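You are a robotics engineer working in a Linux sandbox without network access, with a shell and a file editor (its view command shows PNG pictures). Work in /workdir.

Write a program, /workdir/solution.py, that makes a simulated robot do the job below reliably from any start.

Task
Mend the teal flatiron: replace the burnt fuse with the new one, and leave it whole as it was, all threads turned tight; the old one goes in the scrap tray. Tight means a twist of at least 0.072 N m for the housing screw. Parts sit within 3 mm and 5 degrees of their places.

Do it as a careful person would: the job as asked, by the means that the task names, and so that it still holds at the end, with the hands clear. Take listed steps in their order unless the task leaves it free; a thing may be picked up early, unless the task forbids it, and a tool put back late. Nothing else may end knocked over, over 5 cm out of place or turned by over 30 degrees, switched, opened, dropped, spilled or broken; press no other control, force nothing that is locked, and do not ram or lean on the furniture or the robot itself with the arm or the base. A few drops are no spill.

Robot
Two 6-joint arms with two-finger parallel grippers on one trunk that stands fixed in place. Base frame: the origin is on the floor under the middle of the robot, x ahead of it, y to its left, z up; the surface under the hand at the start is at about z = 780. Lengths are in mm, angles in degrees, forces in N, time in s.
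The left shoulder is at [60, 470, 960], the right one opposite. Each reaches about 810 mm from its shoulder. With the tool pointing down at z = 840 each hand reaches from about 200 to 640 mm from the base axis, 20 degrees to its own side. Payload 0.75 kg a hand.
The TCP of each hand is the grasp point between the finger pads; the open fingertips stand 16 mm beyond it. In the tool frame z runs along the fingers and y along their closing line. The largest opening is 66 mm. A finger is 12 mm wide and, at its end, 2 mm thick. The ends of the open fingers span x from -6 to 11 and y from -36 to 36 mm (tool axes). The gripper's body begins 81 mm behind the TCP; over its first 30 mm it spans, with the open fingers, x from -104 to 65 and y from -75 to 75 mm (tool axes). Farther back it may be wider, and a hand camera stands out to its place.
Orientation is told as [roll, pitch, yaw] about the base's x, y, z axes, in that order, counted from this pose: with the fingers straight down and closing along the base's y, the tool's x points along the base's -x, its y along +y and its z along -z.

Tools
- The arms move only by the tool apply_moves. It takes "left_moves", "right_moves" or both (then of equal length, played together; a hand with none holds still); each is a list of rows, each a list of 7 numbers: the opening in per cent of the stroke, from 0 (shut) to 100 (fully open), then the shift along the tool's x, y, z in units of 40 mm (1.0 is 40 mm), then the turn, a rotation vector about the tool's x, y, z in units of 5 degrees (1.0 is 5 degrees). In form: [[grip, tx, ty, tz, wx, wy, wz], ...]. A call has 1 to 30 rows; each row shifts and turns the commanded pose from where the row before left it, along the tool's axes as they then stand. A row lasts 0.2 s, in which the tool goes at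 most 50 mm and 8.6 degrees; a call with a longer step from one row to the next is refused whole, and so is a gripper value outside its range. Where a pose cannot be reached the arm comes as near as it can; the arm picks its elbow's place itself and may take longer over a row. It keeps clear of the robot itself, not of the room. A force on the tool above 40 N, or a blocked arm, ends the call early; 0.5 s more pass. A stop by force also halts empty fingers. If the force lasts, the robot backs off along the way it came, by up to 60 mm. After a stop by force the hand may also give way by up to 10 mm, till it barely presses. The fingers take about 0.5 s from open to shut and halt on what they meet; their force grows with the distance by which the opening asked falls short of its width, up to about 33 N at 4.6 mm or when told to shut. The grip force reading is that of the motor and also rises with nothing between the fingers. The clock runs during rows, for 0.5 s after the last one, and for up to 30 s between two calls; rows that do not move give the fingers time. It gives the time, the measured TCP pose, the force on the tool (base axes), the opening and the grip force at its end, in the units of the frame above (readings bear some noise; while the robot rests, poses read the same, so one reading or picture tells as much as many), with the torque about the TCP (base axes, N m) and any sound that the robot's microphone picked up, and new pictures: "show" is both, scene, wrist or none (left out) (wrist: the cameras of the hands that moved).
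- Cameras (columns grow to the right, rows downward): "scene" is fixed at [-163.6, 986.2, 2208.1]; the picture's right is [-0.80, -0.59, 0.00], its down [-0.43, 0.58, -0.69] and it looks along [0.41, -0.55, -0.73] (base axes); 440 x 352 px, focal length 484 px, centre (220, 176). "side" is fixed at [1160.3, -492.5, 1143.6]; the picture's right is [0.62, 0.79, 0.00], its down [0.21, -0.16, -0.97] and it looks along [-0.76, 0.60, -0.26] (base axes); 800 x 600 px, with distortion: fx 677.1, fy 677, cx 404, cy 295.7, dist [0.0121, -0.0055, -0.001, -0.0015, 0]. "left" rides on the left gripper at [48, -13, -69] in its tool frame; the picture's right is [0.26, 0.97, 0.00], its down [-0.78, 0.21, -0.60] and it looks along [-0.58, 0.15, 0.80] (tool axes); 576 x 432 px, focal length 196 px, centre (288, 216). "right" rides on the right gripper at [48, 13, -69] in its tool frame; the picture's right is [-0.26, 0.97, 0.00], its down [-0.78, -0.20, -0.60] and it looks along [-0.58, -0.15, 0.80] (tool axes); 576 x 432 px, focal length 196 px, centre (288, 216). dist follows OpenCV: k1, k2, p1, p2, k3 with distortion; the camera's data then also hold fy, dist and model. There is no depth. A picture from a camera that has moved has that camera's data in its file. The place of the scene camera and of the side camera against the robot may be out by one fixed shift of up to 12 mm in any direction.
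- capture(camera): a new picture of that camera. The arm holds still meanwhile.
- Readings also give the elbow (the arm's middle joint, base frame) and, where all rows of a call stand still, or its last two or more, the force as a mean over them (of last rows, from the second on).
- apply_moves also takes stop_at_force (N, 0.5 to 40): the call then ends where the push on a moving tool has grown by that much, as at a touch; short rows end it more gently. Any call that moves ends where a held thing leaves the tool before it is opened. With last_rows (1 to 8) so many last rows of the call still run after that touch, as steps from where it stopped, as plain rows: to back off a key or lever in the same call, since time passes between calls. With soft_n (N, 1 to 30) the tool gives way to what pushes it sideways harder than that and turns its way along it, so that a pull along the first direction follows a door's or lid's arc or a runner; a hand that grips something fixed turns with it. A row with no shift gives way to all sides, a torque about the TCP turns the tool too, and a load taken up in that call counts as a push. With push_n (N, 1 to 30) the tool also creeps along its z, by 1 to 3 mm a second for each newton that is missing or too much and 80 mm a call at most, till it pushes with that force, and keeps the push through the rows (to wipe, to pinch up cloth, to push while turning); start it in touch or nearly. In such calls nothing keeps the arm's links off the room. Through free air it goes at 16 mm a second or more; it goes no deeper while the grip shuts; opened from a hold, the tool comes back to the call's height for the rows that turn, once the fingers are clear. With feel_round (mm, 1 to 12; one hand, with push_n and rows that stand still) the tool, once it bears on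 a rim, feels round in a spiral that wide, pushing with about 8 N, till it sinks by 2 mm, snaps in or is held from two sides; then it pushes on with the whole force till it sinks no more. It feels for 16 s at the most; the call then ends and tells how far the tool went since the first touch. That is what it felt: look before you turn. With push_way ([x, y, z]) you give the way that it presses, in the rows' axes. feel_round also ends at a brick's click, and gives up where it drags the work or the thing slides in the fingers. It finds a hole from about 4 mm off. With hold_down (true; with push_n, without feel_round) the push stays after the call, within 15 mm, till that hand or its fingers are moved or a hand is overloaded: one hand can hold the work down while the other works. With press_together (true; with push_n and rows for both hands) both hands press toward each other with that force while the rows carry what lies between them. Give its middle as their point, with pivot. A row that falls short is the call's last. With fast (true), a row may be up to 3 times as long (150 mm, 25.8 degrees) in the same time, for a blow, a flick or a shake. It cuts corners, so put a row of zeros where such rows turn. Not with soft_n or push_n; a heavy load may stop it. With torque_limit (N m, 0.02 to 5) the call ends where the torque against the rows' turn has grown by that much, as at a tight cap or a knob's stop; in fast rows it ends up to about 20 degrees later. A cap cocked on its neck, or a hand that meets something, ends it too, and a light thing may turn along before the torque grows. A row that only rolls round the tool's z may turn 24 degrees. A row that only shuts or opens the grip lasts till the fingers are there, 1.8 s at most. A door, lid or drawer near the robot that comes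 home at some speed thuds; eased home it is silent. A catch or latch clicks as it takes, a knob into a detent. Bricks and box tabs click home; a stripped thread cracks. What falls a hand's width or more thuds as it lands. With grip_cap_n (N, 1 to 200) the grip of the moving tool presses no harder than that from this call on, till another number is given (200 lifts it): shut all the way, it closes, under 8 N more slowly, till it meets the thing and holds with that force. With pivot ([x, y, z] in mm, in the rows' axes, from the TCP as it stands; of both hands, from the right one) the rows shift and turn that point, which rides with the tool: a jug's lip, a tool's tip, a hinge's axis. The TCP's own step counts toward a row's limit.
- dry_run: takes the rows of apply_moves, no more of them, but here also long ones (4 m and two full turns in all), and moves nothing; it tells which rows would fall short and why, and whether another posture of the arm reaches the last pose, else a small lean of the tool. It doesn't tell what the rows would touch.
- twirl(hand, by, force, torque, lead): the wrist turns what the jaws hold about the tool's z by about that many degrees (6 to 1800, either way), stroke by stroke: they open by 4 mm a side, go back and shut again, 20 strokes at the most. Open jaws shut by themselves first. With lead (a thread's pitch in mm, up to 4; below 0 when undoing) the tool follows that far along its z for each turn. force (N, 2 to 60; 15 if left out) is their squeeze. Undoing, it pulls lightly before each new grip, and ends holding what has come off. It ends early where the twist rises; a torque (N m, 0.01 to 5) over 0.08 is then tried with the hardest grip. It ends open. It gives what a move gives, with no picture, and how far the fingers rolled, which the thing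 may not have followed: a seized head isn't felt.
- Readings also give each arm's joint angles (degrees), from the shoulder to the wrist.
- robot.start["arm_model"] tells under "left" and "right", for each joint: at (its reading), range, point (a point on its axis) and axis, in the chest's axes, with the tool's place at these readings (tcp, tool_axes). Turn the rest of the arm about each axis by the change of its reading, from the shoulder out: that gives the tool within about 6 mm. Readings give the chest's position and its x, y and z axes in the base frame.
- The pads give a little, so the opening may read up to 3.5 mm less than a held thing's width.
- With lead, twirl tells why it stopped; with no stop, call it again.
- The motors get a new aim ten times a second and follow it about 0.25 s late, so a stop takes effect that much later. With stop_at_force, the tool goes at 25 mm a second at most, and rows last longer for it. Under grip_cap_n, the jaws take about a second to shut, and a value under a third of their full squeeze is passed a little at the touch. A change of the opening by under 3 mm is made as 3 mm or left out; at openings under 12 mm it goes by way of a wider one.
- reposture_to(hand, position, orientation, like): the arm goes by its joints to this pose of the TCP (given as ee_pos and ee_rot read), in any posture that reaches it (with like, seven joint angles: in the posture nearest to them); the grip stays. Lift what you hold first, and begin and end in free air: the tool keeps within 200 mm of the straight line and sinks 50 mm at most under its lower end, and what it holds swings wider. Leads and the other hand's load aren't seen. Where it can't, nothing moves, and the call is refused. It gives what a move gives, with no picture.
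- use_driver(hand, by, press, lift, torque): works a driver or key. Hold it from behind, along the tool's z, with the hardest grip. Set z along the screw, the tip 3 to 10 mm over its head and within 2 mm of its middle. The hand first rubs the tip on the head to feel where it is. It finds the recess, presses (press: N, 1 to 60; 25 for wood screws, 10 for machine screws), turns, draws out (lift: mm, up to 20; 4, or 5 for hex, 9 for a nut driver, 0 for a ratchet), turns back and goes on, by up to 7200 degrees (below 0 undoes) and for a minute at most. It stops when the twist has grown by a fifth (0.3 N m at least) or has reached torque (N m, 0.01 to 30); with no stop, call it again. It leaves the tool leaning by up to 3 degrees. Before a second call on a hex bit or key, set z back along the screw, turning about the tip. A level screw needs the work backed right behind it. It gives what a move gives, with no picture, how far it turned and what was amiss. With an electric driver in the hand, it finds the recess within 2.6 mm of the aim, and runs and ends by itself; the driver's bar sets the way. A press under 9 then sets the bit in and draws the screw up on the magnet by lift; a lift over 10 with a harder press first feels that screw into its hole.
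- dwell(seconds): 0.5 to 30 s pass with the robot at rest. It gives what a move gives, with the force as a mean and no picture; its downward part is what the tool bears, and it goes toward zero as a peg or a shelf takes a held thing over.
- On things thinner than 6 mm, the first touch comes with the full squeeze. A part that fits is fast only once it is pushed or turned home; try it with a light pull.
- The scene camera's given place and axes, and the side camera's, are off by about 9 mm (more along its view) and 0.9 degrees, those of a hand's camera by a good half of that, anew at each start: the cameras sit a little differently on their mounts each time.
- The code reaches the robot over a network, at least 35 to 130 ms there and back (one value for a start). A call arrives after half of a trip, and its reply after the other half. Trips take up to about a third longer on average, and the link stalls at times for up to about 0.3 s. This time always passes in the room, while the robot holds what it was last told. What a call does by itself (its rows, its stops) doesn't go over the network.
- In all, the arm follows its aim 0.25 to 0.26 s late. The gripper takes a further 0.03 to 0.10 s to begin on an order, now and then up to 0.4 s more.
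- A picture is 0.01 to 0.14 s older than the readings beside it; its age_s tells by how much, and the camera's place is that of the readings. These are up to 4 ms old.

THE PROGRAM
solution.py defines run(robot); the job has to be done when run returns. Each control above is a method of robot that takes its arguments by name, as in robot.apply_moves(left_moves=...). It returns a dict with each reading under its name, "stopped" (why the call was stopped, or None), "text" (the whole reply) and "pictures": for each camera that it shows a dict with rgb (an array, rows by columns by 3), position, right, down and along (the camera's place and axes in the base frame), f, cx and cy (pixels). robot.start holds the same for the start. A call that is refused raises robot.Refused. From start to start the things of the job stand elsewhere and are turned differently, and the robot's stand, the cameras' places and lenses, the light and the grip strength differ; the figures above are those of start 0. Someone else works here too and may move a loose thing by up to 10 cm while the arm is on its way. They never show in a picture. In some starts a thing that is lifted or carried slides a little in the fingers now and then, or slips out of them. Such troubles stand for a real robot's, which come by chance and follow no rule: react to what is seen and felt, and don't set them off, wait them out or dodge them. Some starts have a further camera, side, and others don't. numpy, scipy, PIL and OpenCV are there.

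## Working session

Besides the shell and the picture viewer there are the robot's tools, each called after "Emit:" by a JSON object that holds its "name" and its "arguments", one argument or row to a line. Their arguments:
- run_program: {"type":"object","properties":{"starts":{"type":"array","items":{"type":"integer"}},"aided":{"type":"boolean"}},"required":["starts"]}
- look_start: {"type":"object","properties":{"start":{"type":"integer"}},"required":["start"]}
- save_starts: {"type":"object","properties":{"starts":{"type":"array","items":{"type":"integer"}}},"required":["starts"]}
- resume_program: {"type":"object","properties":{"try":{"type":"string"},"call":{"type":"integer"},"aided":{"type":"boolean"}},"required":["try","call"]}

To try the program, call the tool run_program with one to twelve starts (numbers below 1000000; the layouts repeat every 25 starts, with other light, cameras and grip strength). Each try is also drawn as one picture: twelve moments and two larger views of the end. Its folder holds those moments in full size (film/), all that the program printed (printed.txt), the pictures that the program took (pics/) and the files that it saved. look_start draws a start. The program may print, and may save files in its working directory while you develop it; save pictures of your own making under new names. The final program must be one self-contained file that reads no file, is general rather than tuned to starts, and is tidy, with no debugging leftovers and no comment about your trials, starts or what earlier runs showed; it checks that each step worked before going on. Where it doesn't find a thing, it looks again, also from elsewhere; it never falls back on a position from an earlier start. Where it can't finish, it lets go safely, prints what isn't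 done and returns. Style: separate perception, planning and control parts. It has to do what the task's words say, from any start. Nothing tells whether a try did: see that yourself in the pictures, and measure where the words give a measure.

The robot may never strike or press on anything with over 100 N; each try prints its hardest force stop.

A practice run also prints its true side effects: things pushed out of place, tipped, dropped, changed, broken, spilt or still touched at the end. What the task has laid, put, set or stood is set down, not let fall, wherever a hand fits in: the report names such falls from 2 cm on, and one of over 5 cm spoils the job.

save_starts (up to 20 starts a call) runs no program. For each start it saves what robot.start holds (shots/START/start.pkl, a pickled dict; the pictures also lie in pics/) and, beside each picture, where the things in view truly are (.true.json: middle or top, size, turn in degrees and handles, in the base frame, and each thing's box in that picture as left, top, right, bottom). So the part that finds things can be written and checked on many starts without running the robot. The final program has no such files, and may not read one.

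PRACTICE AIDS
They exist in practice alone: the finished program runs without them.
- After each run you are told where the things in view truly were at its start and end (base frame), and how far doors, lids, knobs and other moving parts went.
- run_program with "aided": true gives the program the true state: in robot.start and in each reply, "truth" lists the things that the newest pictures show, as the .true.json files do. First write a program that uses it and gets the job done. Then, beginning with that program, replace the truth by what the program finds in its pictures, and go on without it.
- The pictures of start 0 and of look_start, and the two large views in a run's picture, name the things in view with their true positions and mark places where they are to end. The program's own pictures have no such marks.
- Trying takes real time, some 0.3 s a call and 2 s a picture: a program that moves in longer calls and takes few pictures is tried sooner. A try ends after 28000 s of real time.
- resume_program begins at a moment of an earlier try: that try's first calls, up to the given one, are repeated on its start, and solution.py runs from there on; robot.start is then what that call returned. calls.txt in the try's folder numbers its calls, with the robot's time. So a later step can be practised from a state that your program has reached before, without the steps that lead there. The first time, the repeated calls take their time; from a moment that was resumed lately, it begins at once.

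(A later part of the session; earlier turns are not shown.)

```bash
cd /workdir && ls src dev runs data && wc -l src/* dev/x2.py
```

```text
data:
s5_whole.pkl

dev:
an2.py
an3.py
an4.py
an5.py
an6.py
an7.py
an8.py
cal5.py
e1.py
e10.py
e11.py
e12.py
e13.py
e14.py
e15.py
e16.py
e17.py
e18.py
e19.py
e2.py
e20.py
e21.py
e22.py
e23.py
e24.py
e25.py
e26.py
e27.py
e28.py
e29.py
e3.py
e30.py
e31.py
e32.py
e33.py
e34.py
e4.py
e5.py
e6.py
e7.py
e8.py
e9.py
fitcal.py
kin.py
last.sh
lg.sh
mk.sh
mont.py
rect.py
sfm.py
tmp.py
vt.py
x2.py
xlib.py

runs:
003_start2
004_start17
004_start22
005_start5
006_start5
007_start19
007_start22
007_start5
007_start8
008_start5
009_start5
010_start5
011_start5
012_start5
013_start5
014_start5
015_start5
016_start5
017_start5
018_start5
019_start5
020_start5
021_start5
022_start5
023_start5
024_start5
025_start5
026_start5
027_start5
028_start5
029_start5
030_start5
031_start5
032_start5
033_start5
034_start5
035_start5
036_start5
037_start5
038_start5
039_start5
040_start5
041_start5
042_start5
043_start5

src:
a_geometry.py
b_calib.py
d_control.py
  122 src/a_geometry.py
   43 src/b_calib.py
  135 src/d_control.py
  102 dev/x2.py
  402 total
```

```bash
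cd /workdir && cat src/a_geometry.py src/b_calib.py src/d_control.py
```

```text
import itertools

import numpy as np
import cv2
from scipy.spatial.transform import Rotation

UP = np.array([0.0, 0.0, 1.0])
TOOL_DOWN = np.diag([-1.0, 1.0, -1.0])


def unit(v):
    return v / (np.linalg.norm(v, axis=-1, keepdims=True) + 1e-12)


def turn(vector):
    """Rotation matrix of a rotation vector given in degrees."""
    return cv2.Rodrigues(np.radians(np.asarray(vector, float)))[0]


def turn_of(matrix):
    """Rotation vector, in degrees, of a rotation matrix."""
    return Rotation.from_matrix(matrix[:3, :3]).as_rotvec(degrees=True)


def frame(position=(0, 0, 0), rotation=None):
    pose = np.eye(4)
    pose[:3, 3] = position
    if rotation is not None:
        pose[:3, :3] = rotation
    return pose


def inverse(pose):
    return frame(-pose[:3, :3].T @ pose[:3, 3], pose[:3, :3].T)


def apply(pose, points):
    return np.asarray(points, float) @ pose[:3, :3].T + pose[:3, 3]


def shifted(pose, shift):
    return frame(shift) @ pose


def raised(pose, height):
    return shifted(pose, (0, 0, height))


def blend(a, b, share):
    """The pose that lies the given share of the way from a to b."""
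    return frame(a[:3, 3] + share * (b[:3, 3] - a[:3, 3]),
                 a[:3, :3] @ turn(share * turn_of(a[:3, :3].T @ b[:3, :3])))


def offset(a, b):
    """Shift (mm) and turn (degrees) that lead from pose a to pose b, in base axes."""
    return np.r_[b[:3, 3] - a[:3, 3], turn_of(b[:3, :3] @ a[:3, :3].T)]


def heading(pose):
    return float(np.degrees(np.arctan2(pose[1, 0], pose[0, 0])))


def wrap(angle, period=360.0):
    return (angle + period / 2) % period - period / 2


def pose_of_reading(position, roll_pitch_yaw):
    return frame(position, Rotation.from_euler("xyz", roll_pitch_yaw, degrees=True).as_matrix() @ TOOL_DOWN)


class Chain:
    """Kinematics of one arm. Joints in degrees: swing, shoulder, elbow, twist, wrist, roll."""

    USED = [0, 1, 3, 4, 5, 6]
    FLANGE = np.array([[0.0, 0.0, 1.0], [0.0, 1.0, 0.0], [-1.0, 0.0, 0.0]])

    def __init__(self, model, chest):
        points = np.array(model["point"]) + chest
        mirror = np.sign(model["axis"][0][2])
        self.signs = np.array([mirror, 1, 1, mirror, 1, mirror])
        self.shoulder = points[1]
        self.upper = np.linalg.norm(points[3] - points[1])
        self.fore = np.linalg.norm(points[5] - points[3])
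        self.hand = np.linalg.norm(np.array(model["tcp"]) + chest - points[5])
        self.crank = 90 - model["at"][1] - np.degrees(np.arcsin((points[3] - points[1])[2] / self.upper))
        limits = np.sort(np.array(model["range"])[self.USED] * self.signs[:, None], axis=1)
        self.low, self.high = limits[:, 0], limits[:, 1]

    def joints_of(self, angles):
        return np.array(angles)[self.USED] * self.signs

    def forward(self, q, jacobian=False):
        """Tool pose, and if wanted its motion (mm, degrees) for one degree of each joint."""
        swing = turn([0, 0, q[0]])
        elbow = self.shoulder + swing @ turn([0, q[1] + self.crank, 0])[:, 2] * self.upper
        fore = swing @ turn([0, q[1] + q[2] - 90, 0])
        wrist = elbow + fore[:, 0] * self.fore
        hand = fore @ turn([q[3], 0, 0]) @ turn([0, q[4], 0])
        pose = frame(wrist + hand[:, 0] * self.hand, hand @ turn([q[5], 0, 0]) @ self.FLANGE)
        if not jacobian:
            return pose
        axes = np.array([UP, swing[:, 1], swing[:, 1], fore[:, 0], hand[:, 1], hand[:, 0]])
        arms = pose[:3, 3] - np.array([self.shoulder, self.shoulder, elbow, wrist, wrist, wrist])
        return pose, np.vstack([np.radians(np.cross(axes, arms)).T, axes.T])

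    def stretch(self, pose):
        """Distance of the wrist from the shoulder when the tool has this pose."""
        return np.linalg.norm(pose[:3, 3] - pose[:3, 2] * self.hand - self.shoulder)

    def solve(self, pose):
        """Elbow-up joints for a pose; the arm is fully stretched if the pose is too far."""
        wrist = pose[:3, 3] - pose[:3, 2] * self.hand - self.shoulder
        span = np.linalg.norm(wrist)
        bend = np.arccos(np.clip((span ** 2 - self.upper ** 2 - self.fore ** 2) / (2 * self.upper * self.fore), -1, 1))
        rise = np.arcsin(wrist[2] / span) + np.arctan2(self.fore * np.sin(bend), self.upper + self.fore * np.cos(bend))
        q = np.array([np.degrees(np.arctan2(wrist[1], wrist[0])), 90 - np.degrees(rise) - self.crank,
                      np.degrees(bend) + self.crank, 0, 0, 0])
        rest = (turn([0, 0, q[0]]) @ turn([0, q[1] + q[2] - 90, 0])).T @ pose[:3, :3] @ self.FLANGE.T
        q[3:] = np.degrees([np.arctan2(rest[1, 0], -rest[2, 0]), np.arccos(np.clip(rest[0, 0], -1, 1)),
                            np.arctan2(rest[0, 1], rest[0, 2])])
        return q


class Calibration:
    """Maps an arm's joint readings to the true poses of its tool and camera.

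    Values: joint offsets (6), sag of four joints under gravity (4), shift (3) and tilt (2) of the
    arm's foot, shift (3) and turn (3) of the camera on its mount.
    """

    SPREAD = np.array([2.0] * 3 + [2.5] * 3 + [0.4] * 4 + [6.0] * 3 + [0.7] * 2 + [3.0] * 3 + [0.4] * 3)

    def __init__(self, chain, mount):
        self.chain = chain
        self.mount = mount
        self.values = np.zeros(len(self.SPREAD))

    def _errors(self, q, values):
        errors = values[:6].copy()
        errors[1:5] += values[6:10] * self.chain.forward(q, True)[1][2, 1:5] / np.radians(500.0)
        return errors

    def _foot(self, values):
        pivot = self.chain.shoulder
        return frame(pivot + values[10:13], turn([values[13], values[14], 0])) @ frame(-pivot)

    def camera_in_tool(self, values=None):
        values = self.values if values is None else values
        return frame(values[15:18], turn(values[18:21])) @ self.mount

    def tool(self, q, values=None):
        values = self.values if values is None else values
        return self._foot(values) @ self.chain.forward(q + self._errors(q, values))

    def camera(self, q, values=None):
        return self.tool(q, values) @ self.camera_in_tool(values)

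    def stretch(self, pose):
        return self.chain.stretch(inverse(self._foot(self.values)) @ pose)

    def joints(self, pose):
        """The joint readings at which the tool truly has this pose."""
        true = self.chain.solve(inverse(self._foot(self.values)) @ pose)
        return true - self._errors(true - self.values[:6], self.values)


class Arm:
    """One arm, moved in true poses, with the joints' friction made up for."""

    LEAD_FORWARD = np.array([0.12, -0.2, 0.1, 0.1, 0.25, 0.15])
    LEAD_BACK = np.array([-0.14, -0.4, -0.7, -0.15, -0.4, -0.2])
    SHOULDER_LOAD = -2.1
    STRAIGHTEST = 4.0

    def __init__(self, robot, side):
        self.robot, self.side = robot, side
        start = robot.start
        self.chain = Chain(start["arm_model"][side], np.array(start["chest position"]).round())
        self.take(start)
        picture = start["pictures"][side]
        axes = np.array([picture["right"], picture["down"], picture["along"]]).T
        camera = frame(picture["position"], Rotation.from_matrix(axes).as_matrix())
        self.calibration = Calibration(self.chain, inverse(self.read_pose) @ camera)
        self.command = self.q.copy()
        self.leads = np.array([self.LEAD_FORWARD, self.LEAD_BACK])
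        self.opening = min(self.gap, 66.0)

    def take(self, reply):
        """Keeps the readings of a reply."""
        self.reply = reply
        self.read_pose = pose_of_reading(reply[self.side + "_ee_pos"], reply[self.side + "_ee_rot"])
        q = self.chain.joints_of(reply[self.side + "_joint angles"])
        pose, jacobian = self.chain.forward(q, True)
        weights = np.array([0.4, 0.4, 0.4, 1, 1, 1])
        system = np.vstack([jacobian * weights[:, None], np.eye(6)])
        self.q = q + np.linalg.lstsq(system, np.r_[offset(pose, self.read_pose) * weights, np.zeros(6)], rcond=None)[0]
        self.force = np.array(reply.get(self.side + "_mean force", reply[self.side + "_force"]))
        self.gap = reply[self.side + "_finger_gap"]

    @property
    def pose(self):
        return self.calibration.tool(self.q)

    def lead(self, q, direction):
        """How far each command has to run ahead of its joint to move it in the given direction."""
        lead = np.where(direction > 0, self.leads[0], self.leads[1])
        if direction[1] < 0:
            lead[1] += self.SHOULDER_LOAD * np.hypot(*(self.chain.forward(q)[:2, 3] - self.chain.shoulder[:2])) / 500
        return lead

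    def resync(self):
        """Makes the robot's commanded pose the one kept here."""
        self.command = self.q + np.clip(self.command - self.q, self.lead(self.q, -np.ones(6)), self.leads[0])
        pose = self.chain.forward(self.command)
        angles = Rotation.from_matrix(pose[:3, :3] @ TOOL_DOWN).as_euler("xyz", degrees=True)
        self.take(self.robot.reposture_to(hand=self.side, position=pose[:3, 3].tolist(), orientation=angles.tolist(),
                                          like=self.reply[self.side + "_joint angles"]))

    def play(self, commands, rest=1, **options):
        """Sends joint commands, one a row. Returns why the robot stopped early, or None."""
        rows, poses = [], []
        last = self.chain.forward(self.command)
        for command in commands:
            command = command.copy()
            command[2] = max(command[2], self.chain.crank + self.STRAIGHTEST)
            pose = self.chain.forward(command)
            gap = offset(last, pose)
            pieces = int(max(np.linalg.norm(gap[:3]) / 48, np.linalg.norm(gap[3:]) / 8.4)) + 1
            poses += [blend(last, pose, (i + 1) / pieces) for i in range(pieces)]
            last = pose
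        last = self.chain.forward(self.command)
        for pose in poses + [poses[-1] if poses else last] * rest:
            step = inverse(last) @ pose
            rows.append([self.opening / 0.66] + np.r_[step[:3, 3] / 40, turn_of(step) / 5].round(7).tolist())
            last = pose
        if poses:
            self.command = command
        for first in range(0, len(rows), 30):
            self.take(self.robot.apply_moves(**{self.side + "_moves": rows[first:first + 30]}, **options))
            if self.reply["stopped"]:
                self.command = self.q.copy()
                return self.reply["stopped"]
        return None

    def follow(self, poses, rest=1, **options):
        """Moves through true poses, one a row."""
        commands, lead, turned_at = [], self.command - self.q, self.q.copy()
        for pose in poses:
            q = self.calibration.joints(pose)
            moving = np.abs(q - turned_at) > 0.06
            lead = np.where(moving, self.lead(q, q - turned_at), lead)
            turned_at = np.where(moving, q, turned_at)
            commands.append(q + lead)
        return self.play(commands, rest, **options)

    def line(self, target, step=25.0, rest=1, **options):
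        """Moves straight to a true pose, by so many mm a row."""
        start = self.pose
        gap = offset(start, target)
        count = int(max(np.linalg.norm(gap[:3]) / step, np.linalg.norm(gap[3:]) / 7.0)) + 1
        return self.follow([blend(start, target, (i + 1) / count) for i in range(count)], rest, **options)

    def nudge(self, target, tolerance=(0.5, 0.5, 1.0), gain=0.8):
        """One correction toward a pose, by those joints that help more than their stick-slip harms."""
        scale = 1 / np.r_[tolerance, 0.9, 0.9, 0.6]
        error = offset(self.pose, target) * scale
        jacobian = self.chain.forward(self.q, True)[1] * scale[:, None]
        best = None
        for used in itertools.product((True, False), repeat=6):
            used = np.array(used)
            change = np.zeros(6)
            change[used] = np.linalg.lstsq(jacobian[:, used], error, rcond=None)[0]
            cost = np.sum((jacobian @ change - error) ** 2) + np.sum((jacobian[:, used] * self.JUMP[used]) ** 2) * 0.5
            if used.any() and (best is None or cost < best[0]):
                best = cost, change, used
        _, change, used = best
        wanted = self.q + change + self.lead(self.q, change) - np.sign(change) * self.JUMP
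        further = self.command + change * gain
        command = np.where(change > 0, np.maximum(wanted, further), np.minimum(wanted, further))
        return self.play([np.where(used, command, self.command)])

    def settle(self, target, tolerance=(0.6, 0.6, 1.5), tries=6):
        """Corrects the pose until the readings show it within the tolerance (mm along x, y, z)."""
        for _ in range(tries):
            if (np.abs(offset(self.pose, target)) < np.r_[tolerance, 0.9, 0.9, 0.6]).all():
                return True
            self.nudge(target, tolerance)
        return False

    def shift(self, way, **options):
        """Moves the command by a vector, without a look at where the tool is."""
        change = np.linalg.solve(self.chain.forward(self.q, True)[1], np.r_[way, 0, 0, 0])
        return self.play([self.command + change], **options)

    JUMP = np.array([0.04, 0.1, 0.15, 0.12, 0.12, 0.15])

    def grip(self, opening, rest=2, **options):
        self.opening = opening
        return self.play([], rest, **options)
```

```bash
cd /workdir && cat dev/x2.py dev/cal5.py dev/mk.sh dev/lg.sh dev/mont.py dev/rect.py
```

```text
import pickle, builtins
np.set_printoptions(precision=1,suppress=True,linewidth=200)
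_logf=open('log.txt','w')
def log(*a): builtins.print(*a,file=_logf,flush=True)
MOVES=[]
_play=Arm.play
def _logged(self,commands,rest=1,**o):
    q0,c0=self.q.copy(),self.command.copy(); r=_play(self,commands,rest,**o)
    MOVES.append((self.side,q0,c0,[c.copy() for c in commands],self.q.copy(),self.command.copy(),self.force.copy(),r)); pickle.dump(MOVES,open('moves.pkl','wb'))
    return r
Arm.play=_logged
def P(p,rpy=(0,0,0)): return pose_of_reading(p,rpy)
def rep(A,tag,T=None):
    o=A.reply
    log(tag,'t',o['time_s'],A.pose[:3,3],'' if T is None else offset(T,A.pose),'F',A.force,'T',o[A.side+'_ft_torque'],'gap',A.gap,o[A.side+'_finger_force'],(o['stopped'] or '')[:70],[l for l in o['text'].split('\n') if not l.startswith(('left','right','chest','time_s','stopped'))] or '')
def go(A,T,tag='go',settle=False,**k):
    assert A.calibration.stretch(T)<604.5,(tag,A.calibration.stretch(T))
    A.line(T,**k); rep(A,tag,T)
    if settle: n=len(MOVES); A.settle(T); rep(A,tag+' settled %d'%(len(MOVES)-n),T)
def shot(A,name,cam=None):
    cam=cam or A.side
    o=A.robot.capture(camera=cam)
    d={'pic':o['pictures'][cam],'truth':o.get('truth'),'reading':{k:v for k,v in A.reply.items() if k!='pictures'},'q':A.q.copy(),'side':cam,'cam':A.calibration.camera(A.q),'tool':A.pose,'gap':A.gap}
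    pickle.dump(d,open(name+'.pkl','wb')); cv2.imwrite(name+'.png',d['pic']['rgb'][...,::-1])
    return o.get('truth')
def tr(truth,*names):
    for t in truth or []:
        if any(n in t['name'] for n in names): log('   truth',t['name'],t.get('centre'),t['size'],t['yaw'],t.get('tilt'),t.get('foot_top_z'))
def arms(robot):
    if 'arm_model' not in robot.start: robot.start['arm_model']=MODEL
    st=robot.start; out=[]
    for s in('left','right'):
        if s not in st.get('pictures',{}): st.setdefault('pictures',{})[s]=robot.capture(camera=s)['pictures'][s]
        A=Arm(robot,s); A.calibration.mount=np.array(CAL[s][0]); A.calibration.values=np.array(CAL[s][1]); out.append(A)
    return out
def down(A,T,tag='down',f=7,step=3):
    r=A.line(T,step=step,stop_at_force=f); rep(A,tag,T)
def TP(tip,yaw=0,tilt=0,toward=0,reach=16):
    """tool pose with the fingertip at tip, top leaning toward azimuth"""
    a=np.radians(toward); Rm=turn(np.array([-np.sin(a),np.cos(a),0])*tilt)@turn([0,0,yaw])@TOOL_DOWN
    return frame(np.array(tip,float)-Rm[:,2]*reach,Rm)
def roll(T,a): return T@frame((0,0,0),turn([0,0,a]))
def tw(A,**k):
    o=A.robot.twirl(hand=A.side,**k); A.take(o); rep(A,'twirl %s'%k)
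def rows(A,r,**k):
    A.take(A.robot.apply_moves(**{A.side+'_moves':r},**k)); return A.reply
def scr(A,y):
    t=A.robot.capture(camera=A.side).get('truth') or []
    return [(x['centre'],x['yaw'],x['tilt'],x['foot_top_z']) for x in t if x['name']=='housing screw' and abs(x['centre'][1]-y)<30]
def look_pose(A,target,az,el,dist,spin=0,above=22):
    """tool pose whose camera sees target `above` degrees over the picture's middle, from azimuth/elevation"""
    a,e=np.radians([az,el]); d=np.array([np.cos(a)*np.cos(e),np.sin(a)*np.cos(e),np.sin(e)])
    z=-d; x=unit(np.cross(z,UP)) if el<89.9 else np.array([-np.sin(a),np.cos(a),0]); y=np.cross(z,x)
    C=frame(np.array(target)+d*dist,np.c_[x,y,z]@turn([0,0,spin])@turn([-above,0,0]))
    return C@inverse(A.calibration.camera_in_tool())
def views(A,target,name,specs,floor=880):
    n=0
    for sp in specs:
        T=look_pose(A,target,*sp); q=A.calibration.joints(T)
        low=min(apply(T,[[0,-36,16],[0,36,16],[-104,-30,-60],[-104,30,-60],[20,75,-58],[20,-75,-58],[55,0,-60]])[:,2])
        if A.calibration.stretch(T)>595 or low<floor or abs(q[3])>100 or abs(q[5])>170 or q[4]>120 or q[4]<12: log('skip',sp); continue
        pose=A.chain.forward(q); ang=Rotation.from_matrix(pose[:3,:3]@TOOL_DOWN).as_euler('xyz',degrees=True)
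        N=int(np.abs(q-A.command).max()/7)+2; c0=A.command.copy(); path=[]
        for i in range(N):
            s=(i+1)/N; path.append(A.chain.solve(raised(A.chain.forward(c0+(q-c0)*s),0*np.sin(np.pi*s))))
        A.play(path); shot(A,'%s%02d'%(name,n)); n+=1
def creep(A,T,step=1.5,limit=6,tag='creep',n=40):
    """closed-loop descent to T"""
    for k in range(n):
        z=A.pose[2,3]
        if z<T[2,3]+.5 or A.force[2]>limit: break
        G=T.copy(); G[2,3]=max(z-step,T[2,3]); A.nudge(G,gain=.8); rep(A,'  '+tag,T)
def push(A,limit,step=1.5,n=12):
    for k in range(n):
        if A.force[2]>limit: break
        A.shift([0,0,-step]); rep(A,'  push')
def held(A,name,tag='h'):
    t=[x for x in shot(A,tag) if name in x['name']][0]; log('   held',t['centre'],t['yaw'],t['tilt'],t['foot_top_z'],np.array(t['centre'])-A.pose[:3,3]); return np.array(t['centre'])-A.pose[:3,3]
def where(A,name):
    t=[x for x in shot(A,'h') if name in x['name']][0]; log('   at',t['name'],t['centre'],t['yaw'],t['tilt'],t['foot_top_z']); return np.array(t['centre']),t['yaw']
def press(A,n,T=None):
    o=rows(A,[[A.opening/.66,0,0,0,0,0,0]]*8,push_n=n); rep(A,'push_n %d'%n); A.command=A.q.copy()
def strokes(A,n,half=22.5,sign=1,op=21,**k):
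    Z=[0,0,0,0,0]; a=sign*half/5
    st=[[0,0]+Z]+[[0]+Z+[a]]*2+[[0,0]+Z]+[[op,0]+Z]+[[op]+Z+[-a]]*2+[[op,0]+Z]
    return rows(A,st*n,**k)
def heard(o): return [l for l in o['text'].split('\n') if 'heard' in l or l.startswith('stopped')]
def strokes2(A,n,half=22.5,sign=1,op=21,**k):
    Z=[0,0,0,0,0]; a=sign*half/5
    st=[[op,0]+Z]+[[op]+Z+[-a]]*2+[[op,0]+Z]+[[0,0]+Z]+[[0]+Z+[a]]*2+[[0,0]+Z]
    return rows(A,st*n,**k)
def tz(A): return round(float(np.array(A.reply[A.side+'_ft_torque'])@A.read_pose[:3,2]),3)
def series(L,S,tests,z=856.2):
    G=lambda z:TP(np.array(S)+[0,-2.5,z],-90,10,90)
    for cap,a in tests:
        L.resync(); go(L,roll(G(z+1.5),-a)); L.settle(roll(G(z),-a),(.5,.5,.7),tries=4)
        L.grip(0,grip_cap_n=cap,rest=4); f=L.reply['left_finger_force']; q0=L.q[5]
        o=rows(L,[[0,0,0,0,0,0,a/5]]*2); t=shot(L,'h')
        s=[x for x in t if x['name']=='housing screw' and abs(x['centre'][1]-S[1])<30][0]; h=[x for x in t if 'teal' in x['name']][0]
        log('##',cap,f,a,L.pose[:3,3],L.force,tz(L),'roll',(L.q[5]-q0).round(2),L.gap,s['centre'],s['yaw'],h['yaw'],heard(o))
        L.command=L.q.copy(); L.grip(14); S=[(S[0]+s['centre'][0])/2,(S[1]+s['centre'][1])/2,0]

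CAL={'left': ([[0.25526019748959305, -0.7750667311076416, -0.5780257727019523, 48.2889196206348], [0.9668723486859092, 0.20443384074252877, 0.1528550493305736, -12.511940345443776], [-0.00030483465631685175, -0.5978949465327279, 0.8015744132558492, -69.95363886649466], [0.0, 0.0, 0.0, 1.0]], [0.01089772875297561, 0.257905168253001, 0.31672968259134016, -0.019152211820771585, 0.23450552839669767, -0.3764857455475817, 0.08485863943880201, -0.08635192602168974, -0.17045622540805, -0.0341971955313538, 4.764680536724378, -0.5132611740571528, 4.071327738813361, 0.029920983885837873, 0.36123647961265803, 1.1434077037745574, 3.2807760839903097, 4.172311718488005, -0.4406610107529225, -0.002122858899972706, -0.009619619853044001]), 'right': ([[-0.2563815408486183, -0.7748398829191966, -0.5778335931302837, 47.7780970274103], [0.9665748227753507, -0.20631057042901432, -0.15221386436870493, 12.5623695211968], [-0.0012718053656299731, -0.597544227958919, 0.8018349444518439, -68.8210020012225], [0.0, 0.0, 0.0, 1.0]], [1.1608616257577267, -0.03816403621789059, -0.4346742328153397, -3.3130178319875783, -2.1445971606738348, -2.083712949193652, 0.10618022531197324, -0.12555824513596314, -0.05972897700376397, 0.004420229352611372, -5.988726818075465, 0.11246793900385828, 0.9211809084999604, 0.10310564536841374, 0.9522921946763169, 2.4639418423795685, 1.212985941188922, -1.714679567703269, 0.5813891160819524, 0.3704354311366252, -0.053343074277291784])}
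MODEL={'left': {'at': [49.41, 1.4, 0.0, 82.69, 0.04, 96.49, 49.34], 'range': [[-175.0, 175.0], [-104.0, 70.0], [0.0, 0.0], [2.0, 178.0], [-175.0, 175.0], [-105.0, 126.0], [-175.0, 175.0]], 'point': [[60.0, 470.0, -48.1], [60.0, 470.0, 0.0], [60.0, 470.0, 0.0], [103.5, 419.2, 298.5], [232.9, 268.1, 319.0], [297.7, 192.6, 329.3], [296.9, 193.4, 224.6]], 'axis': [[0.0, 0.0, -1.0], [0.7594, 0.6506, 0.0], [0.0, 0.0, 0.0], [0.7594, 0.6506, 0.0], [-0.6472, 0.7554, -0.1029], [0.7595, 0.6506, -0.0007], [0.0071, -0.0073, 0.9999]], 'slides': [False, False, False, False, False, False, False], 'tcp': [296.3, 194.1, 129.6], 'tool_axes': [[-1.0, 0.0005, 0.0064], [0.0005, 1.0, 0.0073], [-0.0064, 0.0073, -1.0]]}, 'right': {'at': [52.42, 19.53, 0.0, 65.57, 0.05, 95.65, 52.27], 'range': [[-175.0, 175.0], [-104.0, 70.0], [0.0, 0.0], [2.0, 178.0], [-175.0, 175.0], [-105.0, 126.0], [-175.0, 175.0]], 'point': [[60.0, -470.0, -48.1], [60.0, -470.0, 0.0], [60.0, -470.0, 0.0], [155.4, -346.0, 262.8], [276.9, -188.1, 279.9], [337.7, -109.2, 288.5], [336.8, -110.2, 183.7]], 'axis': [[0.0, 0.0, 1.0], [-0.7925, 0.6099, 0.0], [0.0, 0.0, 0.0], [-0.7925, 0.6099, 0.0], [0.6077, 0.7896, 0.0854], [-0.7925, 0.6099, 0.0008], [-0.0086, -0.0099, -0.9999]], 'slides': [False, False, False, False, False, False, False], 'tcp': [336.1, -111.2, 88.7], 'tool_axes': [[-1.0, -0.0018, 0.0079], [-0.0018, 1.0, -0.0099], [-0.0078, -0.0099, -0.9999]]}}
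#!/bin/bash
cd /workdir; cat src/a_geometry.py src/b_calib.py src/d_control.py dev/x2.py dev/cal5.py $1 > solution.py; python3 -m py_compile solution.py
#!/bin/bash
# compact log of a run
sed -e 's/T \[[^]]*\]//' -e 's/\[[0-9.]*, [0-9.]*, [0-9.]*\] \(-\?[0-9.]* [0-9]* \[\)/\1/' -e 's/  */ /g' /workdir/runs/$1*/log.txt | cut -c1-${2:-170}; tail -1 /workdir/runs/$1*/calls.txt
#!/usr/bin/env python3
"""mont.py out scale cols [rot] [crop=l,t,r,b] files..."""
import sys
from PIL import Image, ImageDraw
out,scale,cols=sys.argv[1],float(sys.argv[2]),int(sys.argv[3]); a=sys.argv[4:]
rot=False;crop=None;gam=1
while a[0]=='rot' or a[0].startswith('crop=') or a[0].startswith('gam='):
    if a[0]=='rot': rot=True
    elif a[0].startswith('gam='): gam=float(a[0][4:])
    else: crop=tuple(map(int,a[0][5:].split(',')))
    a=a[1:]
ims=[]
for f in a:
    im=Image.open(f).convert('RGB')
    if crop: im=im.crop(crop)
    if rot: im=im.rotate(180)
    if gam!=1: im=im.point(lambda v:255*(v/255)**gam)
    im=im.resize((int(im.width*scale),int(im.height*scale)),Image.LANCZOS)
    ImageDraw.Draw(im).text((3,3),'/'.join(f.split('/')[-2:])[:-4],fill=(255,255,0))
    ims.append(im)
w=max(i.width for i in ims);h=max(i.height for i in ims)
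M=Image.new('RGB',(w*cols,h*((len(ims)+cols-1)//cols)))
for k,i in enumerate(ims): M.paste(i,(w*(k%cols),h*(k//cols)))
M.save(out)
"""rectify solved views onto a plane, with a grid"""
import sys; sys.path.insert(0,'/workdir/dev')
from vt import *
def rect(d,origin,a,b,ra,rb,s=4,grid=10,gam=.8,f=196.,c0=(288,216)):
    A,B=np.meshgrid(np.arange(ra[0],ra[1],1/s)+.5/s,np.arange(rb[1],rb[0],-1/s)-.5/s)
    X=np.array(origin)+A[...,None]*np.array(a)+B[...,None]*np.array(b)
    Y=(X-d['c'])@d['R']; u=Y[...,:2]/np.maximum(Y[...,2:],1e-3)*f+c0
    im=cv2.remap(d['rgb'],(u[...,0]-.5).astype(np.float32),(u[...,1]-.5).astype(np.float32),cv2.INTER_CUBIC)
    im=(255*(im/255.)**gam).astype(np.uint8); ov=im.copy()
    if grid:
        for x in np.arange(np.ceil(ra[0]/grid)*grid,ra[1],grid):
            p=int((x-ra[0])*s); cv2.line(ov,(p,0),(p,im.shape[0]),(255,255,0) if x%(5*grid)==0 else (255,255,255),1)
        for y in np.arange(np.ceil(rb[0]/grid)*grid,rb[1],grid):
            p=int((rb[1]-y)*s); cv2.line(ov,(0,p),(im.shape[1],p),(255,255,0) if y%(5*grid)==0 else (255,255,255),1)
        im=cv2.addWeighted(im,.7,ov,.3,0)
        st=grid if grid*s>=36 else 2*grid
        for x in np.arange(np.ceil(ra[0]/st)*st,ra[1],st): cv2.putText(im,'%d'%x,(int((x-ra[0])*s)-8,im.shape[0]-4),0,.35,(255,0,255),1,cv2.LINE_AA)
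        for y in np.arange(np.ceil(rb[0]/st)*st,rb[1],st): cv2.putText(im,'%d'%y,(1,int((rb[1]-y)*s)+4),0,.35,(255,0,255),1,cv2.LINE_AA)
    cv2.putText(im,d['name'],(30,12),0,.45,(255,255,0),1,cv2.LINE_AA)
    return im
def loadc(f):
    d=load(f); d['R']=d['cam'][:3,:3]; d['c']=d['cam'][:3,3]; return d
```

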